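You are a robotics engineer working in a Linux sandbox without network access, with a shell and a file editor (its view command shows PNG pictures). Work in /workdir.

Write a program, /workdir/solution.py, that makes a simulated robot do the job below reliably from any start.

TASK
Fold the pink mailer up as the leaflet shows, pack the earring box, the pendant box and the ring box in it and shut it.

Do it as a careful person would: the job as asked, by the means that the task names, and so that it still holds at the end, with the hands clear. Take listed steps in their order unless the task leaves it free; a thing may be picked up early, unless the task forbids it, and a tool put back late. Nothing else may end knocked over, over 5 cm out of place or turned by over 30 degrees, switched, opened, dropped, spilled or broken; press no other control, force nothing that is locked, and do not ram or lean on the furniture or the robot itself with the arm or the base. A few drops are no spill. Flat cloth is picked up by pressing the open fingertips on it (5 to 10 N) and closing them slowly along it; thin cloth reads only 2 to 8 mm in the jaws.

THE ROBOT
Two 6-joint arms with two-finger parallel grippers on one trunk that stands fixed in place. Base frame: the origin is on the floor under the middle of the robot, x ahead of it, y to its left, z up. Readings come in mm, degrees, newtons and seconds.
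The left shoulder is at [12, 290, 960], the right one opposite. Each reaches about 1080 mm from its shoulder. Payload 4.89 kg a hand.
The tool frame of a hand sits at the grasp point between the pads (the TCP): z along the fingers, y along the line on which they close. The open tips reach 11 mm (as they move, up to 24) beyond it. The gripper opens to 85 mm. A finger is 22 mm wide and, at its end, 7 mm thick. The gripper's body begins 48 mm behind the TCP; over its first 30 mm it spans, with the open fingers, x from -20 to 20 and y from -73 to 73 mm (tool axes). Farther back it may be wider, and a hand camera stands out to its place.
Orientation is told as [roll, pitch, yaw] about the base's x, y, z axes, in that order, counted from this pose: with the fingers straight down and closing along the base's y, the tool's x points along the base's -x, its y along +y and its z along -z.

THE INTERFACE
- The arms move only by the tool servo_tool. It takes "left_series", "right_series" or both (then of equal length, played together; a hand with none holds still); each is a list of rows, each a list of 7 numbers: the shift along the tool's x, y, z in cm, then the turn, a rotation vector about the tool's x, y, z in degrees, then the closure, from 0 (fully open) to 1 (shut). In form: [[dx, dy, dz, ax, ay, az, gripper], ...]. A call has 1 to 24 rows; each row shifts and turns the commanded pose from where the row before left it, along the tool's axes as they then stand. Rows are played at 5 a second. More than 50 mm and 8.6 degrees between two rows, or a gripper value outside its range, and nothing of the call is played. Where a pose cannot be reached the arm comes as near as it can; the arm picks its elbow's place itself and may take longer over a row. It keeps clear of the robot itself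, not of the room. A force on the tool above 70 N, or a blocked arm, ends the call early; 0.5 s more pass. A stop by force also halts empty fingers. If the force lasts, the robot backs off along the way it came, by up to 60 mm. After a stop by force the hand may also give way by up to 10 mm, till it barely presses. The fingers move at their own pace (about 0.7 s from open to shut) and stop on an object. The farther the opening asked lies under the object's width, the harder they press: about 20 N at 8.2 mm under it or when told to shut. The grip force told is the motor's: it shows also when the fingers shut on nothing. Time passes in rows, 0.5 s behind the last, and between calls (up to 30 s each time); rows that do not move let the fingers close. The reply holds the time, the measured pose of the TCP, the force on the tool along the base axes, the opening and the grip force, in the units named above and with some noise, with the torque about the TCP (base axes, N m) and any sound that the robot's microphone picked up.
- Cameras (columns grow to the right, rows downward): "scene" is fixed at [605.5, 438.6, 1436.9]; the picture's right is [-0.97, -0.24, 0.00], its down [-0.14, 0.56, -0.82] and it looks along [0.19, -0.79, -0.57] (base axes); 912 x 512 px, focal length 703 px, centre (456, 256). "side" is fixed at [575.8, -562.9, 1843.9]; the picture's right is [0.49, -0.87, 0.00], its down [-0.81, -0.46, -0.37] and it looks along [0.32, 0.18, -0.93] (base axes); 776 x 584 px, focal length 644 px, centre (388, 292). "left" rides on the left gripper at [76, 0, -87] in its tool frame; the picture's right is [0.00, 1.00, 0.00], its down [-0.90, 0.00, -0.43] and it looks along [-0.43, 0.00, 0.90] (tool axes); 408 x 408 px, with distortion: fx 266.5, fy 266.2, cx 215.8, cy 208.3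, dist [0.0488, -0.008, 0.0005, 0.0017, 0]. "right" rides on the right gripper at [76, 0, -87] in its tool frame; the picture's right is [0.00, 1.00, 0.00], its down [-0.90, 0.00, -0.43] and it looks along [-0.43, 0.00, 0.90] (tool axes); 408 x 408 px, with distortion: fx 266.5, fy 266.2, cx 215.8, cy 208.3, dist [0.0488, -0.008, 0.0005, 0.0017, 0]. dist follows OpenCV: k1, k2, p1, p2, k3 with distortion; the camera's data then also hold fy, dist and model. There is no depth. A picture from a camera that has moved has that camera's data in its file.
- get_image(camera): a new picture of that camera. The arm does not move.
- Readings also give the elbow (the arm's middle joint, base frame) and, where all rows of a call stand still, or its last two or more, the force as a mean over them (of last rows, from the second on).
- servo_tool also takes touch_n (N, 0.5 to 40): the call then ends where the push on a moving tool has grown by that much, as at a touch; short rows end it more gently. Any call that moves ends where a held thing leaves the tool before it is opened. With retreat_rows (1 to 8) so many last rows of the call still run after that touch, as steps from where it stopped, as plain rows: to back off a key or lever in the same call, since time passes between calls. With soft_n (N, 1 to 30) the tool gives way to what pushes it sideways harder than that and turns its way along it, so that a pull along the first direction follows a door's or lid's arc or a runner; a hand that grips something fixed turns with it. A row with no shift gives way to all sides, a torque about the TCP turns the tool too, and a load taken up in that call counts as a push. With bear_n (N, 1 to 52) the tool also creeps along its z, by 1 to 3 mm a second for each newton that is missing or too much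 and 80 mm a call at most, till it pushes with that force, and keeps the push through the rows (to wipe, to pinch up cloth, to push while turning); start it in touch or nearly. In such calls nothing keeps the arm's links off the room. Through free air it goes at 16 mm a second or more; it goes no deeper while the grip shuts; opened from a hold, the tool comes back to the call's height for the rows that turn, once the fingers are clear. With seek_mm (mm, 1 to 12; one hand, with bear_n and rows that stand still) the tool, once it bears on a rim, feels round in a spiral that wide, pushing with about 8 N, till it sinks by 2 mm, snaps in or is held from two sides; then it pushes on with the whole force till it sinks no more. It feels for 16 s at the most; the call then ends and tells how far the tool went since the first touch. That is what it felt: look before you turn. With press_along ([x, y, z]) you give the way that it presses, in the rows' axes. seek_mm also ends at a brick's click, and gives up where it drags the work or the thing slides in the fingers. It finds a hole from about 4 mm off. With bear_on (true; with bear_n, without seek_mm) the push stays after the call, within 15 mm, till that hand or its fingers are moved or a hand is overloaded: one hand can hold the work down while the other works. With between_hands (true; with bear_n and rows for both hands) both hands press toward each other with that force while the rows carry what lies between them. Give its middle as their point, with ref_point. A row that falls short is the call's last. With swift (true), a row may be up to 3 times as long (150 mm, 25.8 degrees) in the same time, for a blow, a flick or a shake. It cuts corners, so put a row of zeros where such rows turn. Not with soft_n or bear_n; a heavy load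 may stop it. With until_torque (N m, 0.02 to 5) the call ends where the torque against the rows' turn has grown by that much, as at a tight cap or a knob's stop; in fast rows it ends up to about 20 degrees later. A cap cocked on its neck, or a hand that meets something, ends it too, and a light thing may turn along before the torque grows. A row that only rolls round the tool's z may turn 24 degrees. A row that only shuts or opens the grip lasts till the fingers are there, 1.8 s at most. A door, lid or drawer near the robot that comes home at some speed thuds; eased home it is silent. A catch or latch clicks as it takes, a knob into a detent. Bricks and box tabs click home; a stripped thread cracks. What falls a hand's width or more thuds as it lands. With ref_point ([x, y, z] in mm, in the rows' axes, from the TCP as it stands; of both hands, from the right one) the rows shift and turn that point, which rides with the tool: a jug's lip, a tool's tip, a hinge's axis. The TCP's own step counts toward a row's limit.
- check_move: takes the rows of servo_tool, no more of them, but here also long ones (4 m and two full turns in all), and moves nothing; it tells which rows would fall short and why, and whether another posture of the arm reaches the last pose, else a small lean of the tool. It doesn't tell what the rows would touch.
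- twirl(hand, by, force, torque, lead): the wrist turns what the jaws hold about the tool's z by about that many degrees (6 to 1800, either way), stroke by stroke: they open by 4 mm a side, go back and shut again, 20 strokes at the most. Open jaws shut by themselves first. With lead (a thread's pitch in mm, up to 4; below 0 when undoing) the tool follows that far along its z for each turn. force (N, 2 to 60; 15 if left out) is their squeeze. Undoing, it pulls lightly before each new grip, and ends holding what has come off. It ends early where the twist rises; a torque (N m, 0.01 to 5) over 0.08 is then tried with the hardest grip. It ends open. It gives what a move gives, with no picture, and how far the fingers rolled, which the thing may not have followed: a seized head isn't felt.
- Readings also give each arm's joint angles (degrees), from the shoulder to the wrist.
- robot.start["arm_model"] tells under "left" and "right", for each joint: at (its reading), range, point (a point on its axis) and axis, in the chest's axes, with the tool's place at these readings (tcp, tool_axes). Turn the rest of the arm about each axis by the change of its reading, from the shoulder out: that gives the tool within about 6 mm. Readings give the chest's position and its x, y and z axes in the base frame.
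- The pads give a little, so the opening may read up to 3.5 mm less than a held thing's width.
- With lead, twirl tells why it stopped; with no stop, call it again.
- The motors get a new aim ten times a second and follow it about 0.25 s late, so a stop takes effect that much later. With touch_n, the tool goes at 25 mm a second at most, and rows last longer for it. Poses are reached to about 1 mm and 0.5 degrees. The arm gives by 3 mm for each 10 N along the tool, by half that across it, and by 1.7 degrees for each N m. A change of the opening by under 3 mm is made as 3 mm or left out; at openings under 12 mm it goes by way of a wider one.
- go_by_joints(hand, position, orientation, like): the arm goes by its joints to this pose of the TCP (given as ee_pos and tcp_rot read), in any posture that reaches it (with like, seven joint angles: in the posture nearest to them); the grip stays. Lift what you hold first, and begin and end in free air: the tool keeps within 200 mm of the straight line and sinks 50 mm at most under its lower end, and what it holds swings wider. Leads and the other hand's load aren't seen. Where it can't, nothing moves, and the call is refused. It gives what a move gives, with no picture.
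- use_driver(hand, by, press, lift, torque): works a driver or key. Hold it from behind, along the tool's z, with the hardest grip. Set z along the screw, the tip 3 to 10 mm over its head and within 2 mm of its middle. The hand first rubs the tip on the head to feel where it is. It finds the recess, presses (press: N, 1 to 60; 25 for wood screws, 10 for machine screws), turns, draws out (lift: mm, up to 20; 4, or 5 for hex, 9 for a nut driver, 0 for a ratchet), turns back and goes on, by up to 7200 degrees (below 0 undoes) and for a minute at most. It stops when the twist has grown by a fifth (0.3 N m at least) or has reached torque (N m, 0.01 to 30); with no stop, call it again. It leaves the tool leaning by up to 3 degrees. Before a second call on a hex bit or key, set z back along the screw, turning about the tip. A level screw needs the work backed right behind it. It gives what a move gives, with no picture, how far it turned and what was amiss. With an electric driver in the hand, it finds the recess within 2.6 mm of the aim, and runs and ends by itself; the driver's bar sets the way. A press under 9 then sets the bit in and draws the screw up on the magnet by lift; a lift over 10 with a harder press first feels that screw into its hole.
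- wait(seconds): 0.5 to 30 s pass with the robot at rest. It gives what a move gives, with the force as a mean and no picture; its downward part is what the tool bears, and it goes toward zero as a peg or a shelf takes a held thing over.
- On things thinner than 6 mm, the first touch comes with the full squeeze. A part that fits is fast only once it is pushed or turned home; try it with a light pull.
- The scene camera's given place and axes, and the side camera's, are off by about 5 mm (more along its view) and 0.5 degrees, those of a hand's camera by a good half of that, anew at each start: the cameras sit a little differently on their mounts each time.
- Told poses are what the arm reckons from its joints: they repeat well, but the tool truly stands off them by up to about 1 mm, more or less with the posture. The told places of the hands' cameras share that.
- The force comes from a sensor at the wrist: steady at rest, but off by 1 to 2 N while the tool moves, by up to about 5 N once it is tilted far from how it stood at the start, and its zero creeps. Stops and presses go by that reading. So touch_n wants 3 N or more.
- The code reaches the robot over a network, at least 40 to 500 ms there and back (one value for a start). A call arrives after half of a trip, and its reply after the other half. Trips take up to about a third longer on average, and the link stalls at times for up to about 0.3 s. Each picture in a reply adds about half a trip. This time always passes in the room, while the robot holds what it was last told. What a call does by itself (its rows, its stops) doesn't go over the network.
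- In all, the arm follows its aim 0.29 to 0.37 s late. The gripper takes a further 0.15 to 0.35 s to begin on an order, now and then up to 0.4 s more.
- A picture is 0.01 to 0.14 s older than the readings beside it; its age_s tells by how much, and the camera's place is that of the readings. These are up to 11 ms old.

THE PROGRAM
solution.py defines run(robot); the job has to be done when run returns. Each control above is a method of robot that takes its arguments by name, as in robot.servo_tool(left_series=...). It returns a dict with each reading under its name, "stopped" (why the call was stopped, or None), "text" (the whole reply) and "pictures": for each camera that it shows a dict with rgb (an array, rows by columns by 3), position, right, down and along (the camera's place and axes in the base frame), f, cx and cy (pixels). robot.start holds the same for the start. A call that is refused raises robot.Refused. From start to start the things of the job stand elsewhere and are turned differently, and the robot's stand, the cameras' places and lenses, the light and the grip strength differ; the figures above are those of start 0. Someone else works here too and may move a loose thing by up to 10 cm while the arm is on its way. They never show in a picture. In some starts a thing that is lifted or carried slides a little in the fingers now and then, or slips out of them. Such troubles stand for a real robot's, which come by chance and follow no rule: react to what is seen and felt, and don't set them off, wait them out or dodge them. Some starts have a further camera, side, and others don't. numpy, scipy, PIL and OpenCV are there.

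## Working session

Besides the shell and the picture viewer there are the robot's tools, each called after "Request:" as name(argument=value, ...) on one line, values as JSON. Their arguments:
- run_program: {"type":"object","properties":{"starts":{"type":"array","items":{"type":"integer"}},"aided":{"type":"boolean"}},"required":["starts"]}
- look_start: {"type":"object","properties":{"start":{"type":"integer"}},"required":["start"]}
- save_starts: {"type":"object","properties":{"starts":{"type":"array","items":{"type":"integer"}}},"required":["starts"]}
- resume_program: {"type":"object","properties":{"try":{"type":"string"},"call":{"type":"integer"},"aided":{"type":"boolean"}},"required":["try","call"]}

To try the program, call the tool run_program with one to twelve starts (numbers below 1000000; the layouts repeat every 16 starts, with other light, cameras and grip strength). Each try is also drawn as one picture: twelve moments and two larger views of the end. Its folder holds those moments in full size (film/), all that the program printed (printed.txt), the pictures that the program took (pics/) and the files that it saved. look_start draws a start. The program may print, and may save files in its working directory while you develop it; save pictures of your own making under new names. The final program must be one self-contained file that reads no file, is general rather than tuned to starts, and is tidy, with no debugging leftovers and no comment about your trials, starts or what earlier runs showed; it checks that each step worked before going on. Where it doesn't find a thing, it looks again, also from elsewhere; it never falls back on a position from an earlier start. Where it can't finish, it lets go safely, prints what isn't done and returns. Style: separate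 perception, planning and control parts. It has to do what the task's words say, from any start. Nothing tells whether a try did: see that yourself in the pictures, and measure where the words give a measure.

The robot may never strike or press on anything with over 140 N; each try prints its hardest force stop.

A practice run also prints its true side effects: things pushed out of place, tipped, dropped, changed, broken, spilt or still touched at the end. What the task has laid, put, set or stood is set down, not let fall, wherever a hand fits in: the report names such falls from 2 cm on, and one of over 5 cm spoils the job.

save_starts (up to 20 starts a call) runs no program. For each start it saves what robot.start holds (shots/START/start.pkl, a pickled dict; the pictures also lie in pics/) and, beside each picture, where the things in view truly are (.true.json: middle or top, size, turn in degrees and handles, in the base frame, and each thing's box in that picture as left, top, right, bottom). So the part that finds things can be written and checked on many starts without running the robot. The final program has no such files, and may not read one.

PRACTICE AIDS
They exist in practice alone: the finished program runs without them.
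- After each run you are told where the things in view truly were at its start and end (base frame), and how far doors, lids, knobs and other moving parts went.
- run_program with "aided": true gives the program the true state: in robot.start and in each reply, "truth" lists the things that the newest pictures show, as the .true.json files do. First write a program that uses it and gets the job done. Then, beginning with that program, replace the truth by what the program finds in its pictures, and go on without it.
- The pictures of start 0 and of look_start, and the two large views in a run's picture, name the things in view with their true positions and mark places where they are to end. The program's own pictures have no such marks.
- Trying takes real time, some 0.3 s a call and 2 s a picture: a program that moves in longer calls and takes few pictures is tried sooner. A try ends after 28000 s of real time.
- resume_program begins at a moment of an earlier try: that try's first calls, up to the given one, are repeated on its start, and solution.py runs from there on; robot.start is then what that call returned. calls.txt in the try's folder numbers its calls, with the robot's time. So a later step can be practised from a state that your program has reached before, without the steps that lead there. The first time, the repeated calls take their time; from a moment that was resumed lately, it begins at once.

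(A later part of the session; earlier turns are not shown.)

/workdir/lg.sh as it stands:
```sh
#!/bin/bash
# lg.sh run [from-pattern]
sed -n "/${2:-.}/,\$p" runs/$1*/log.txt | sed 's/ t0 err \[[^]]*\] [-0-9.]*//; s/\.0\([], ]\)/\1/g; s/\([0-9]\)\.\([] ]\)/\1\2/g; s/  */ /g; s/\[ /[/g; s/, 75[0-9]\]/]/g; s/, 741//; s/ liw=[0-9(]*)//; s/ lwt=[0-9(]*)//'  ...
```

```bash
cd /workdir; ./lg.sh 098 . 220 | head -44
```

```text
== 7 rolling the left wall over call 219 
220 pk (701, -338, -90, 0) bw=78 fw=78 rbe=89 rfe=89 lbe=90 | r [80.2 0.9 58 ] F[1.4 -0.2 9.8] o19.6
 223 l [695.7 -269.6 784.2] F [0.7 1.6 1.5] o 27.6 row 24 held thing left the too 
238 pk (702, -337, 743, -92, 1) bw=80 fw=82 rbe=88 rfe=87 liw=70 | l [-116 -27.8 166.3] F[-0.5 0.1 0.4] o26 | r [80.7 2 56.8] F[2 0.3 9.5] o19.2
245 card 0.90 [701 -337] -92 bw=42(42) fw=48(47)
251 card 0.66 [701 -337] -92 bw=85(85) fw=84(83) lid=-6(-8) row=27(27)
251 clamp_ears True
264 pk (703, -333, 748, -93, 5) bw=85 fw=85 rbe=85 rfe=83 lwt=35 liw=74 | l [-117.4 -28.1 165.5] F[0.4 -0.2 -0.4] o26 | r [82.4 2.1 59.2] F[-0.8 -1.9 10 ] o17.6
271 card 0.89 [703 -333] -93 bw=44(43) fw=48(47) rbe=82(88) rfe=80(88)
277 card 0.77 [703 -332] -93 bw=86(86) fw=84(85) lid=-6(-10) rbe=82(88) rfe=79(88) row=27(27)
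277 clamp_ears True
290 pk (707, -327, 752, -95, 8) bw=86 fw=83 rbe=78 rfe=75 lwt=38 liw=74 | l [-117 -28 164.9] F[-0.5 0 0.7] o26 | r [82.4 1.1 59.3] F[0.5 -1.6 10.2] o17.2
297 card 0.85 [709 -325] -95 bw=44(44) flap=61(66) fw=48(47) rbe=77(88) rfe=73(88)
303 card 0.73 [709 -325] -95 t1 err [-0.3 1.5] -0.4 bw=86(87) flap=61(66) fw=85(84) lid=-6(-21) rbe=77(88) rfe=73(88) row=28(27)
303 clamp_ears True
 315 l [693.3 -205.5 905.3] F [0.3 0.7 0.3] o 25.6 row 2 held thing left the tool 
318 pk (708, -319, -92, 0) bw=44 fw=48 rbe=71 rfe=71 lfe=84 lwt=37 liw=73 | l [-117.3 -28.4 164.9] F[0.3 -0.4 0.5] o25.6 | r [82.2 -0.6 59.9] F[0.2 -0.6 0.3] o20.4
325 card 0.85 [708 -319] -92 bw=44(43) flap=61(66) fw=48(47) rbe=71(88) rfe=71(88)
325 TROUBLE the left wall does not lock ['<lambda>', 'roll_side']
330 card 0.85 [708 -319] -92 flap=61(66) rbe=71(88) rfe=71(88)
336 card 0.51 [700 -325] -93 t0 bw=44 fw=48 lid=-0 row=27
336 clamp_ears False
343 card 0.87 [700 -325] -93 bw=44(44) flap=61(66) fw=48(47) rbe=71(88) rfe=72(88)
349 card 0.66 [701 -329] -92 bw=44(67) fw=48(45) lfe=84(88) lid=-0(0) rbe=71(88) rfe=73(88) row=27(27)
349 clamp_ears False
356 card 0.85 [701 -329] -92 bw=44(44) flap=61(66) fw=48(47) rbe=71(88) rfe=73(88)
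362 card 0.65 [702 -329] -92 t3 err [0.1 1.3] -0.8 bw=85(87) flap=61(66) fw=84(83) lid=-4(-31) rbe=73(88) rfe=74(88) row=27(25)
362 clamp_ears True
375 pk (634, -253, 833, -117, 59) bw=2 fw=58 rbe=71 lbe=88 lfe=88 low=87 lwt=41 liw=100 | l [-118.2 -27.7 165.1] F[0.2 -0.7 0.3] o26.8 | r [80.6 -0.3 54 ] F[0.4 -0.9 -0.7] o20.0
382 card 0.03 [441 249] -176 t70 bw=62 fw=62 liw=113 low=89 lwt=48
384 card 0.00 [441 248] -176 t70 bw=62 fw=62 liw=113 low=89 lwt=49
386 card 0.04 [440 248] -175 t70 bw=63 fw=63 liw=113 low=89 lwt=49
386 TROUBLE the mailer is not to be seen ['<lambda>', 'roll_side', 'look_at_card']
 387 l [520.5 220.3 999.8] F [-0.1 0.7 0.8] o 30.8 thud
```

```bash
cd /workdir; ls; cat parts/5_job.py
```

```text
__pycache__
bc.sh
bench_clamp.py
boxtest.py
build.py
card.py
dump.py
ed.py
final_089.py
gaps.py
geo.py
kin.py
lg.sh
lib.py
mkstate.py
off.py
ov.py
parts
parts_089
pics
probe.npy
pt.py
reach.py
runs
search1.py
search2.py
shots
show.py
solution.py
start0
t.py
t_b.py
t_b2.py
t_cl.py
t_fin.py
t_in.py
t_in2.py
t_in3.py
t_keep.py
t_lid.py
t_mv.py
t_pin.py
t_rec.py
t_slide.py
t_wt.py
# =============================================================================
# The job
# =============================================================================

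TRIES = 4
LIKELY_TABLE_HEIGHT = 750.0
LOW, HIGH = 130.0, 250.0  # travelling heights over the table, without and with the lid up


class Job:
    """The steps of the job, each one checked before the next."""

    def __init__(self, robot):
        self.link = Link(robot)
        self.left, self.right = Hand(self.link, "left"), Hand(self.link, "right")
        self.left.other, self.right.other = self.right, self.left
        self.eyes = Eyes()
        self.table = Table(LIKELY_TABLE_HEIGHT, None)
        self.card = None
        self.boxes, self.spots = {}, {}
        self.clear = LOW

    def steps(self):
        return (("finding the things", self.survey),
                ("clearing the boxes away", self.park_boxes),
                ("creasing the right side", lambda: self.crease(*CREASING[0])),
                ("creasing the tuck flap", lambda: self.crease(*CREASING[1])),
                ("creasing the left side", lambda: self.crease(*CREASING[2])),
                ("raising the back wall", lambda: self.raise_wall(1)),
                ("raising the front wall", lambda: self.raise_wall(-1)),
                ("rolling the left wall over", lambda: self.roll_side(-1)),
                ("rolling the right wall over", lambda: self.roll_side(1)),
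                ("folding the right wing", lambda: self.fold_wing(1)),
                ("folding the left wing", lambda: self.fold_wing(-1)),
                ("packing the boxes", self.pack_boxes),
                ("shutting the lid", self.shut_lid))

    # ---- getting about and looking

    def travel(self, hand, pose):
        hand.travel(pose, self.table.z + self.clear)

    def park_left(self):
        self.left.travel(left_rest(self.table), self.table.z + LOW)

    def stand_aside(self):
        """Puts the right hand where it leaves room for the left and sees the mailer."""
        self.travel(self.right, side_views(self.card)[0])

    def shoot(self, pose=None):
        if pose is not None:
            self.travel(self.right, pose)
        spheres = np.vstack([hand_spheres(self.right.pose()), self.left.spheres()])
        return self.eyes.shot(self.link.picture("right"), spheres)

    def shots(self, views):
        """Shots from those of the views that the arm reaches, taken as they are asked for."""
        return (self.shoot(pose) for pose in views if self.right.arm.track([pose]) is not None)

    def look_at_card(self, expected=None, doubtful=(), aside=False):
        """Finds the mailer afresh, and the angles of its doubtful hinges, from more sides if need be."""
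        expected = expected or self.card
        first = front_view if expected.angle("back wall") > 80 else top_view
        views = ([] if aside else [first(expected)]) + side_views(expected)
        wanted = 2 if expected.angle("back wall") > 20 and not aside else 1
        shots = []
        for shot in self.shots(views):
            shots.append(shot)
            card = len(shots) >= wanted and self.eyes.fit_card(shots[-wanted:], expected, doubtful)
            if card:
                self.card = card
                return
        raise Trouble("the mailer is not to be seen")

    def look_at_box(self, name):
        """Finds a box afresh, near its last place or anywhere on the table; gives the close shot of it."""
        for _ in range(TRIES):
            last = self.boxes.get(name)
            near = [view(last.o, distance, 0, 12) for distance in (180, 300)] if last else []
            for shot in self.shots(near + table_views(self.table.z)):
                box = self.eyes.find_box([shot], name, self.table.z)
                if box:
                    self.boxes[name] = box
                    if last and box.near(last, 25, 180):
                        return shot
                    break
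        raise Trouble(f"the {name} is not to be seen")

    def find_blank(self):
        shots = []
        for shot in self.shots(table_views(self.table.z)):
            shots.append(shot)
            self.card = len(shots) % 3 == 0 and self.eyes.find_blank(shots[-3:], self.table.z)
            if self.card:
                return shots
        raise Trouble("the mailer is not to be seen")

    def feel_table(self):
        pose = tip_against(self.card.frame(0, 20, THICKNESS), -UP, leaning(0, 0))
        self.travel(self.right, shifted(pose, UP * 50))
        found = self.right.feel_down(pose, above=25, below=25)
        if found is None:
            raise Trouble("the table is not to be felt")
        self.right.lift_off(UP * 30)
        return self.card.frame.o[2] + found

    def survey(self):
        """Finds the table, the blank and the boxes, and calibrates the camera on the blank."""
        self.park_left()
        for _ in range(TRIES):
            overview = self.find_blank()
            z = self.feel_table()
            shots = list(self.shots(calibration_views(self.card)))
            self.card = self.eyes.calibrate(shots, Card(Frame(*self.card.frame.o[:2], z, self.card.frame.yaw)))
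            if self.card:
                break
        else:
            raise Trouble("the camera could not be calibrated on the mailer")
        for shot in overview:
            shot.mount(self.eyes.mount)
        self.table = Table(z, front_edge(overview, z))
        found = {name: self.eyes.find_box(overview, name, z) for name in BOXES}
        self.boxes = {name: box for name, box in found.items() if box}

    # ---- the small boxes

    def take_box(self, name, grip):
        """Takes the box if it still stands where the grip was planned for; tells whether it is held."""
        hand, planned = self.right, self.boxes[name]
        self.travel(hand, shifted(grip, UP * 55))
        box = self.eyes.find_box([self.shoot()], name, planned.o[2])
        if not box or not like_yaws(box, BOXES[name], planned.yaw).near(planned, 3, 4):
            self.boxes[name] = box or planned
            return False
        if not hand.go(grip, touch_n=8) and -5 < hand.grip(0) - (grip.w - GRIP_SPARE) < 2:
            return True
        self.let_go(grip.w)
        return False

    def let_go(self, w):
        self.right.grip(w)
        self.right.lift_off(UP * 55)

    def park_box(self, name):
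        """Puts a box on its spot, unless it stands there."""
        hand, spot = self.right, self.spots[name]
        for _ in range(2 * TRIES):
            shot = self.look_at_box(name)
            if self.clear == HIGH and within_walls(self.card.frame, self.boxes[name].o):
                raise Trouble(f"the {name} lies askew in the mailer")
            if like_yaws(self.boxes[name], BOXES[name], spot.yaw).near(spot, 15, 15):
                return
            moves = parking_moves(self.boxes[name], BOXES[name], spot, clutter_map(shot, self.boxes, name))
            grip, drop = next((move for move in moves if hand.arm.track(
                [shifted(pose, UP * height) for pose in move for height in (LOW, 55, 0)]) is not None), (None, None))
            if grip is None:
                raise Trouble(f"the {name} is out of reach")
            if not self.take_box(name, grip):
                continue
            try:
                hand.follow([shifted(grip, UP * 30, 0), shifted(drop, UP * 30, 0), shifted(drop, UP * 6, 0)],
                            step=25, holding=True)
                hand.go(shifted(drop, -UP * 4, 0), touch_n=3, holding=True)
                self.boxes[name] = spot
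            except Slipped:
                self.boxes[name] = Frame(*hand.aim.p[:2], self.table.z, 0)
            self.let_go(grip.w)
        raise Trouble(f"the {name} could not be put aside")

    def park_boxes(self):
        for name in BOXES.keys() - self.boxes.keys():
            self.look_at_box(name)
        spots = parking_spots(self.table, self.card)
        if len(spots) < len(BOXES):
            raise Trouble("there is no room for the boxes")
        self.spots = dict(zip(sorted(BOXES, key=lambda name: self.boxes[name].o[1]), spots))
        for name in self.spots:
            self.park_box(name)

    # ---- moving and holding the blank

    def slide(self, goal):
        """Drags the flat blank toward the goal with the open fingertips."""
        hand = self.right
        way, reached = slide_way(blank_route(self.card.frame, goal, self.table, most_turn=95), self.table)
        way = hand.best_roll(way)
        self.travel(hand, shifted(way[0], UP * 25))
        found = hand.feel_down(way[0])
        if found is not None and abs(found) < 6:
            hand.follow([shifted(pose, UP * (found - 6)) for pose in way], step=8, turn_step=4)
        hand.lift_off(UP * 40)
        return reached

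    def carry(self, goal):
        """Takes the blank toward the goal by an upright ear; gives the frame that it came to."""
        hand, route = self.right, blank_route(self.card.frame, goal, self.table)
        way = hand.best_roll(carry_way(self.card, route))
        self.travel(hand, shifted(way[0], UP * 50, 40))
        if not hand.go(way[0]._replace(w=40), touch_n=8) and hand.grip(0) > 1:
            with suppress(Slipped):
                hand.follow(way, step=15, turn_step=5, holding=True)
        reached = route[np.argmin([np.linalg.norm(pose.p - hand.aim.p) for pose in way])]
        hand.grip(34)
        hand.lift_off(UP * 60)
        return reached

    def bring_to(self, station):
        goal = station_frame(self.table, station)
        for _ in range(3 * TRIES):
            if self.card.frame.near(goal, 6, 3):
                return
            mover = self.carry if self.card.angle("right back ear") > 70 else self.slide
            self.look_at_card(self.card.moved(mover(goal)))
        raise Trouble("the mailer could not be brought into place")

    def pin(self, station, pin, above=40):
        """Brings the blank to the station and pins it to the table with the left hand."""
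        for _ in range(TRIES):
            self.bring_to(station)
            pose = pin_pose(self.card, pin)
            self.stand_aside()
            self.left.travel(shifted(pose, UP * above), self.table.z + LOW)
            found = self.left.feel_down(pose)
            if found is not None and abs(found) < 6:
                self.left.bear_down(30)
                self.look_at_card(aside=True)
                if self.card.frame.near(station_frame(self.table, station), 9, 5):
                    return
            self.unpin()
            self.look_at_card()
        raise Trouble("the mailer could not be pinned down")

    def unpin(self):
        self.stand_aside()
        self.left.lift_off(UP * 50 - 60 * self.left.aim.R[:, 2])
        self.park_left()

    # ---- folding

    def crease(self, stations, pin, creases):
        """Over-folds the creases of one edge of the blank, which overhangs the table for that."""
        station = best_station(self.table, stations, pin, creases, self.left.arm, self.right.arm)
        self.look_at_card()
        for _ in range(TRIES):
            self.pin(station, pin)
            for crease in creases:
                approach, push, retreat = crease_way(self.card, crease)
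                self.right.travel(approach[0], 0)
                self.right.follow(approach[1:])
                self.right.follow(push, step=12)
                self.right.follow(retreat, step=15)
                self.card = self.card.folded({crease.name: crease.rest})
            self.unpin()
            self.look_at_card(doubtful=[crease.name for crease in creases])
            self.card = self.card.folded({crease.name: min(self.card.angle(crease.name), crease.rest + 1)
                                          for crease in creases})
            creases = [crease for crease in creases if self.card.angle(crease.name) < crease.least]
            if not creases:
                return
        raise Trouble(f"the {creases[0].name} does not stay folded")

    def raise_wall(self, s):
        """Swings the back (s = 1) or front wall up by its right ear, past upright, so that it stays half up."""
        hand, wall, (pin, _, _, rest) = self.right, f"{ENDS[s]} wall", RAISING[s]
        for _ in range(TRIES):
            self.pin(ASSEMBLY, pin, above=90)
            way = hand.best_roll(wall_way(self.card, s))
            self.travel(hand, shifted(way[0], UP * 50, 22))
            self.clear = HIGH
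            if not hand.go(way[0]._replace(w=22), touch_n=8) and hand.grip(0) > 1:
                with suppress(Slipped):
                    hand.follow(way[1:], holding=True)
            hand.grip(22)
            hand.lift_off(UP * 30 - 40 * hand.aim.R[:, 2])
            self.unpin()
            self.look_at_card(self.card.folded({wall: rest}), doubtful=[wall, "right outer wall"])
            if self.card.angle(wall) > rest - 7:
                return
        raise Trouble(f"the {wall} does not stay up")

    def hand_at(self, k):
        return self.right if k > 0 else self.left

    def clamp_ears(self):
        """The right hand stands the front and back wall up by their ears and holds them so; tells if it does."""
        hand, walls, way = self.right, ("back wall", "front wall"), clamp_way(self.card)
        self.travel(hand, shifted(way[0], UP * 30))
        found = hand.feel_down(way[0], above=9, force=3)
        if found is None or found > 9:
            return False
        hand.follow(way[1:])
        upright = self.card.folded({"back wall": 87, "front wall": 87, "lid": -8})
        for _ in range(3):
            card = self.eyes.fit_card([self.shoot()], upright, (*walls, "lid", "right outer wall"))
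            if card is None or not card.frame.near(self.card.frame, 6, 3):
                return False
            low, high = sorted(card.angle(wall) for wall in walls)
            if low > 82.5 and high < 91.5:
                self.card = self.card.moved(card.frame)
                hand.keep_height(hand.pose().p[2])
                return True
            if low < 79:
                return False
            hand.follow([shifted(hand.aim, UP * (1.5 if low > 82.5 else -2.5))] * 4)
        return False

    def roll_left(self):
        """Rolls the left wall over while the right hand clamps the ears; tells whether it clicked."""
        hand = self.right
        clicked = self.clamp_ears() and self.roll_over(-1)
        self.park_left()
        frame = self.card.frame
        # leaning out a little, the right ears are out of their inner wall's way
        hand.lift_off(frame.vector(6, 0, 6) if clicked else UP * 12)
        hand.follow([shifted(hand.aim, frame.vector(*way)) for way in ((0, 0, 20), (20, -25, 40), (20, -25, 100))])
        return clicked

    def roll_right(self):
        """Rolls the right wall over while the left hand holds the left one; tells whether it clicked."""
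        with self.wall_held(-1) as held:
            return held and self.roll_over(1)

    @contextmanager
    def wall_held(self, k):
        """The hand on that side pinches a rolled side wall; tells if it has it."""
        hand, frame = self.hand_at(k), self.card.frame
        pose = side_pose(frame, k, -10, 25, 0, 26, y=-8)
        if k < 0:
            self.stand_aside()
        self.travel(hand, shifted(pose, frame.vector(0, -12, 40)))
        held = not hand.go(pose, touch_n=8) and abs(hand.grip(0) - WALL_READS) < 1.5
        if held:
            hand.shift(-2 * UP)
        yield held
        self.stand_aside() if k < 0 else self.park_left()
        hand.follow([hand.aim._replace(w=26)] * 3)
        hand.lift_off(frame.vector(0, -20, 60))
        hand.shift(frame.vector(70 * k, -20, 40))
        if k < 0:
            self.park_left()

    def roll_over(self, k):
        """Rolls a side wall over the ears, and presses its tab into the floor; tells whether that clicked."""
        hand, frame = self.hand_at(k), self.card.frame
        way = roll_way(frame, k)
        self.travel(hand, shifted(way[0], frame.vector(40 * k, 0, 110)))
        hand.follow([shifted(way[0], frame.vector(40 * k, 0)), way[0]])
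        self.link.sounds.clear()
        hand.follow(way[1:], step=12, turn_step=5)
        if np.linalg.norm(hand.force() - hand.tare) > 30:
            hand.resync()
            hand.grip(60)
            hand.lift_off(UP * 80)
            return False
        hand.follow([side_pose(frame, k, -1.5, 13, 0, 14)] * 3)
        hand.follow([side_pose(frame, k, -1.5, 14.5, 0, 9.7)._replace(w=0)] * 4)
        hand.shift(-5 * UP)
        hand.follow([side_pose(frame, k, -3, 14, 0, 20)] * 2 + [side_pose(frame, k, -8, 60, 0, 26)])
        top = wall_top_pose(frame, k)
        hand.follow([shifted(top, 8.5 * UP)] * 4)
        if hand.opening() < 1.5:
            hand.follow([shifted(top, -9.5 * UP)] * 2, step=3)
        else:
            hand.grip(26)
        hand.lift_off(UP * 20)
        hand.shift(frame.vector(40 * k, -30, 60))
        return "click" in " ".join(self.link.sounds)

    def roll_side(self, k):
        """Rolls a side wall till it is heard and seen to be locked."""
        side = SIDES[k]
        locks = {name: angle for name, angle in LOCKED.items() if side in name or name in ("back wall", "front wall")}
        for _ in range(TRIES):
            clicked = self.roll_left() if k < 0 else self.roll_right()
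            if clicked:
                self.look_at_card(self.card.folded(locks), doubtful=[f"{side} outer wall"])
            else:
                self.look_at_card(doubtful=[name for name in locks if "ear" not in name])
            if clicked and self.card.angle(f"{side} outer wall") > 80:
                if k > 0:
                    self.card = self.card.folded(LOCKED)
                return
        raise Trouble(f"the {side} wall does not lock")

    def fold_wing(self, k):
        """Over-folds a wing till it rests square: then it passes between its wall and the boxes."""
        hand, wing = self.hand_at(k), f"{SIDES[k]} wing"
        for _ in range(TRIES):
            overfold = 183 if self.card.angle(wing) > 80 else 191
            with self.wall_held(-k) as held:
                if held:
                    approach, push, retreat = wing_way(self.card.frame, k, overfold)
                    self.travel(hand, approach[0])
                    hand.follow(approach[1:])
                    hand.follow(push, step=10)
                    hand.follow(retreat, step=10)
                    self.card = self.card.folded({wing: 90})
            self.look_at_card(doubtful=[wing])
            if self.card.angle(wing) > 87.5:
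                return
        raise Trouble(f"the {wing} does not stay folded")

    # ---- packing and shutting

    def look_inside(self):
        """The boxes that stand in the mailer, each with its frame told in the mailer's."""
        shot = self.shoot(inside_view(self.card))
        card = self.eyes.fit_card([shot], self.card)
        if card is None or not card.frame.near(self.card.frame, 10, 5):
            self.look_at_card()
            shot = self.shoot(inside_view(self.card))
        else:
            self.card = card
        frame = self.card.frame
        found = {name: self.eyes.find_box([shot], name, self.table.z + THICKNESS, frame) for name in BOXES}
        return {name: Frame(*frame.local(box.o), box.yaw - frame.yaw) for name, box in found.items() if box}

    def put_in(self, packing, x):
        """Takes a box from its spot and sets it down in the mailer."""
        hand, name, size = self.right, packing.name, BOXES[packing.name]
        box = like_yaws(self.boxes[name], size, self.card.frame.yaw)
        grip = box_grip(box, size, PACKING_LEAN, packing.grip_height)
        if not self.take_box(name, grip):
            return
        drop = 0.0 if packing.slot else LAST_DROP
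        way, goal = packing_way(self.card.frame, packing, x, drop)
        way.insert(0, shifted(grip, UP * 32, 0))
        with suppress(Slipped):
            hand.follow(way + way[-1:], step=20, holding=True)
            hand.go(shifted(goal, -UP * (0 if drop else 2)), touch_n=3, holding=True)
            if hand.aim.p[2] - goal.p[2] > 6:
                hand.follow(way[::-1] + [shifted(grip, UP * 6, 0)], step=20, holding=True)
                hand.go(shifted(grip, -UP * 4, 0), touch_n=3, holding=True)
        hand.follow([hand.aim._replace(w=size[0] + 6)] * 4)
        hand.lift_off(self.card.frame.vector(0, -10, 55))
        hand.shift(self.card.frame.vector(0, -40, 40))

    def nudge(self, name, x, y, goal):
        """Pushes a box that stands at (x, y) in the mailer along its X to the goal."""
        hand, frame, size, k = self.right, self.card.frame, BOXES[name], np.sign(goal)
        start = shifted(nudge_pose(frame, size, x, y, k), -4 * k * frame.ex)
        hand.travel(shifted(start, frame.vector(0, -20, 60)), 0)
        hand.go(shifted(start, UP * 12))
        if not hand.go(start, touch_n=3):
            hand.follow([nudge_pose(frame, size, goal, y, k)] * 2, step=3)
        retreat = ((-3 * k, 0, 0), (-3 * k, -10, 50), (0, -50, 90))
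        hand.follow([shifted(hand.aim, frame.vector(*way)) for way in retreat])

    def close_up_row(self, x, y):
        """Draws the outer boxes against the middle one at (x, y), out of the wings' way."""
        hand, frame = self.right, self.card.frame
        start = closing_up_pose(frame, x, y, 62)
        hand.travel(shifted(start, frame.vector(0, -20, 60)), 0)
        hand.go(shifted(start, UP * 12))
        found = hand.feel_down(start, below=4)
        if found is not None and abs(found) < 3:
            for w in (62, 58, 54, 50):
                hand.follow([shifted(closing_up_pose(frame, x, y, w), UP * (found - 1.8))] * 2)
        hand.lift_off(frame.vector(0, -10, 50))
        hand.shift(frame.vector(0, -40, 40))

    def pack_boxes(self):
        """Looks inside, and does the next thing that the row of boxes lacks, till it is whole."""
        goals, closings = {}, 0
        for _ in range(5 * TRIES):
            inside = self.look_inside()
            missing = [packing for packing in PACKING if packing.name not in inside]
            if not missing:
                if wing_clearance(self.card, inside) > (2.5 if closings < 3 else 0.0):
                    return
                self.close_up_row(*inside[PACKING[-1].name].o[:2])
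                closings += 1
                continue
            astray = [packing for packing in PACKING if packing.slot and packing.name in inside
                      and np.sign(packing.slot) * (packing.slot - inside[packing.name].o[0]) > 2]
            if astray:
                name, slot = astray[0].name, astray[0].slot
                x, y, _ = inside[name].o
                again = name in goals and abs(slot - x) < 5
                goals[name] = goals[name] + (slot - x) / 2 if again else slot + np.sign(slot)
                self.nudge(name, x, y, goals[name])
                continue
            for packing in missing[::-1]:
                self.park_box(packing.name)
            x = missing[0].entry
            if x is None:
                x = np.mean([box.o[0] - np.sign(box.o[0]) * BOXES[name][0] / 2 for name, box in inside.items()])
            self.put_in(missing[0], x)
        raise Trouble("the boxes could not be set in a row")

    @contextmanager
    def steadied(self):
        """The left hand keeps the mailer from skidding, which would shake the boxes apart; tells if it does."""
        pose = steadying_pose(self.card.frame)
        self.stand_aside()
        self.left.travel(shifted(pose, self.card.frame.vector(-20, 0, 40)), self.table.z + LOW)
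        found = self.left.feel_down(pose)
        held = found is not None and abs(found) < 6
        if held:
            self.left.bear_down(20)
        yield held
        self.unpin()

    def tuck_lid(self):
        """Brings the lid down with its flap inside; tells whether it went all the way."""
        hand = self.right
        tuck, press = lid_way(self.card.frame, self.card.angle("lid"))
        with self.steadied() as held:
            if not held:
                return False
            self.travel(hand, shifted(tuck[0], -25 * tuck[0].R[:, 2]))
            hand.go(shifted(tuck[0], -4 * tuck[0].R[:, 2]))
            for pose in tuck[1:]:
                hand.follow([pose] * 2, step=8, turn_step=4)
            hand.follow(press + press[-1:], step=8, turn_step=4, touch_n=7)
            home = hand.pose().p[2] < press[-2].p[2] + 3
            hand.lift_off(UP * 80)
        return home

    def press_lid(self):
        """Presses on a lid whose flap is in, harder if a wing has caught; tells whether it went all the way."""
        hand, pose = self.right, lid_top_pose(self.card.frame)
        self.travel(hand, shifted(pose, UP * 60))
        if hand.go(shifted(pose, -UP * 5), touch_n=8) and hand.pose().p[2] > pose.p[2] + 3:
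            hand.go(shifted(pose, -UP * 3), touch_n=20)
        home = abs(hand.pose().p[2] - pose.p[2]) < 3.5
        hand.lift_off(UP * 80)
        return home

    def shut_lid(self):
        """Works on the lid till it is felt to go home and seen to stay there."""
        self.look_at_card(doubtful=["lid"])
        for _ in range(2 * TRIES):
            home = self.tuck_lid() if self.card.angle("lid") < 64 else self.press_lid()
            self.look_at_card(self.card.folded({"lid": 90, "flap": 88}), doubtful=["lid"])
            if home and self.card.angle("lid") > 87:
                return
        raise Trouble("the lid does not stay shut")

    # ---- when a step goes wrong

    def back_off(self):
        """Sets down what a hand holds, lets go, and lifts both hands clear."""
        for hand in (self.right, self.left):
            with suppress(Trouble):
                hand.kept_height = None
                hand.resync()
                if hand.aim.w < hand.opening() - 1:
                    if hand.opening() > 30:
                        hand.shift(UP * (self.table.z - hand.aim.p[2]), touch_n=3)
                    hand.grip(hand.opening() + GRIP_SPARE)
                if hand.aim.p[2] < self.table.z + self.clear:
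                    hand.lift_off(-40 * hand.aim.R[:, 2])
                    hand.shift(UP * max(0.0, self.table.z + self.clear - hand.aim.p[2]))
        with suppress(Trouble):
            self.park_left()

    def attempt(self, step):
        """Does a step, from a fresh look if it fails once; gives what stood in its way, or None."""
        failure = None
        for _ in range(2):
            try:
                if failure and self.card:
                    self.look_at_card()
                return step()
            except Trouble as trouble:
                failure = trouble
                self.back_off()
        return failure


def run(robot):
    job = Job(robot)
    steps = job.steps()
    for index, (_, step) in enumerate(steps):
        failure = job.attempt(step)
        if failure:
            print(f"Stopped, as {failure}. Not done: {'; '.join(name for name, _ in steps[index:])}.")
            return
    print("The mailer is folded, packed and shut.")
```

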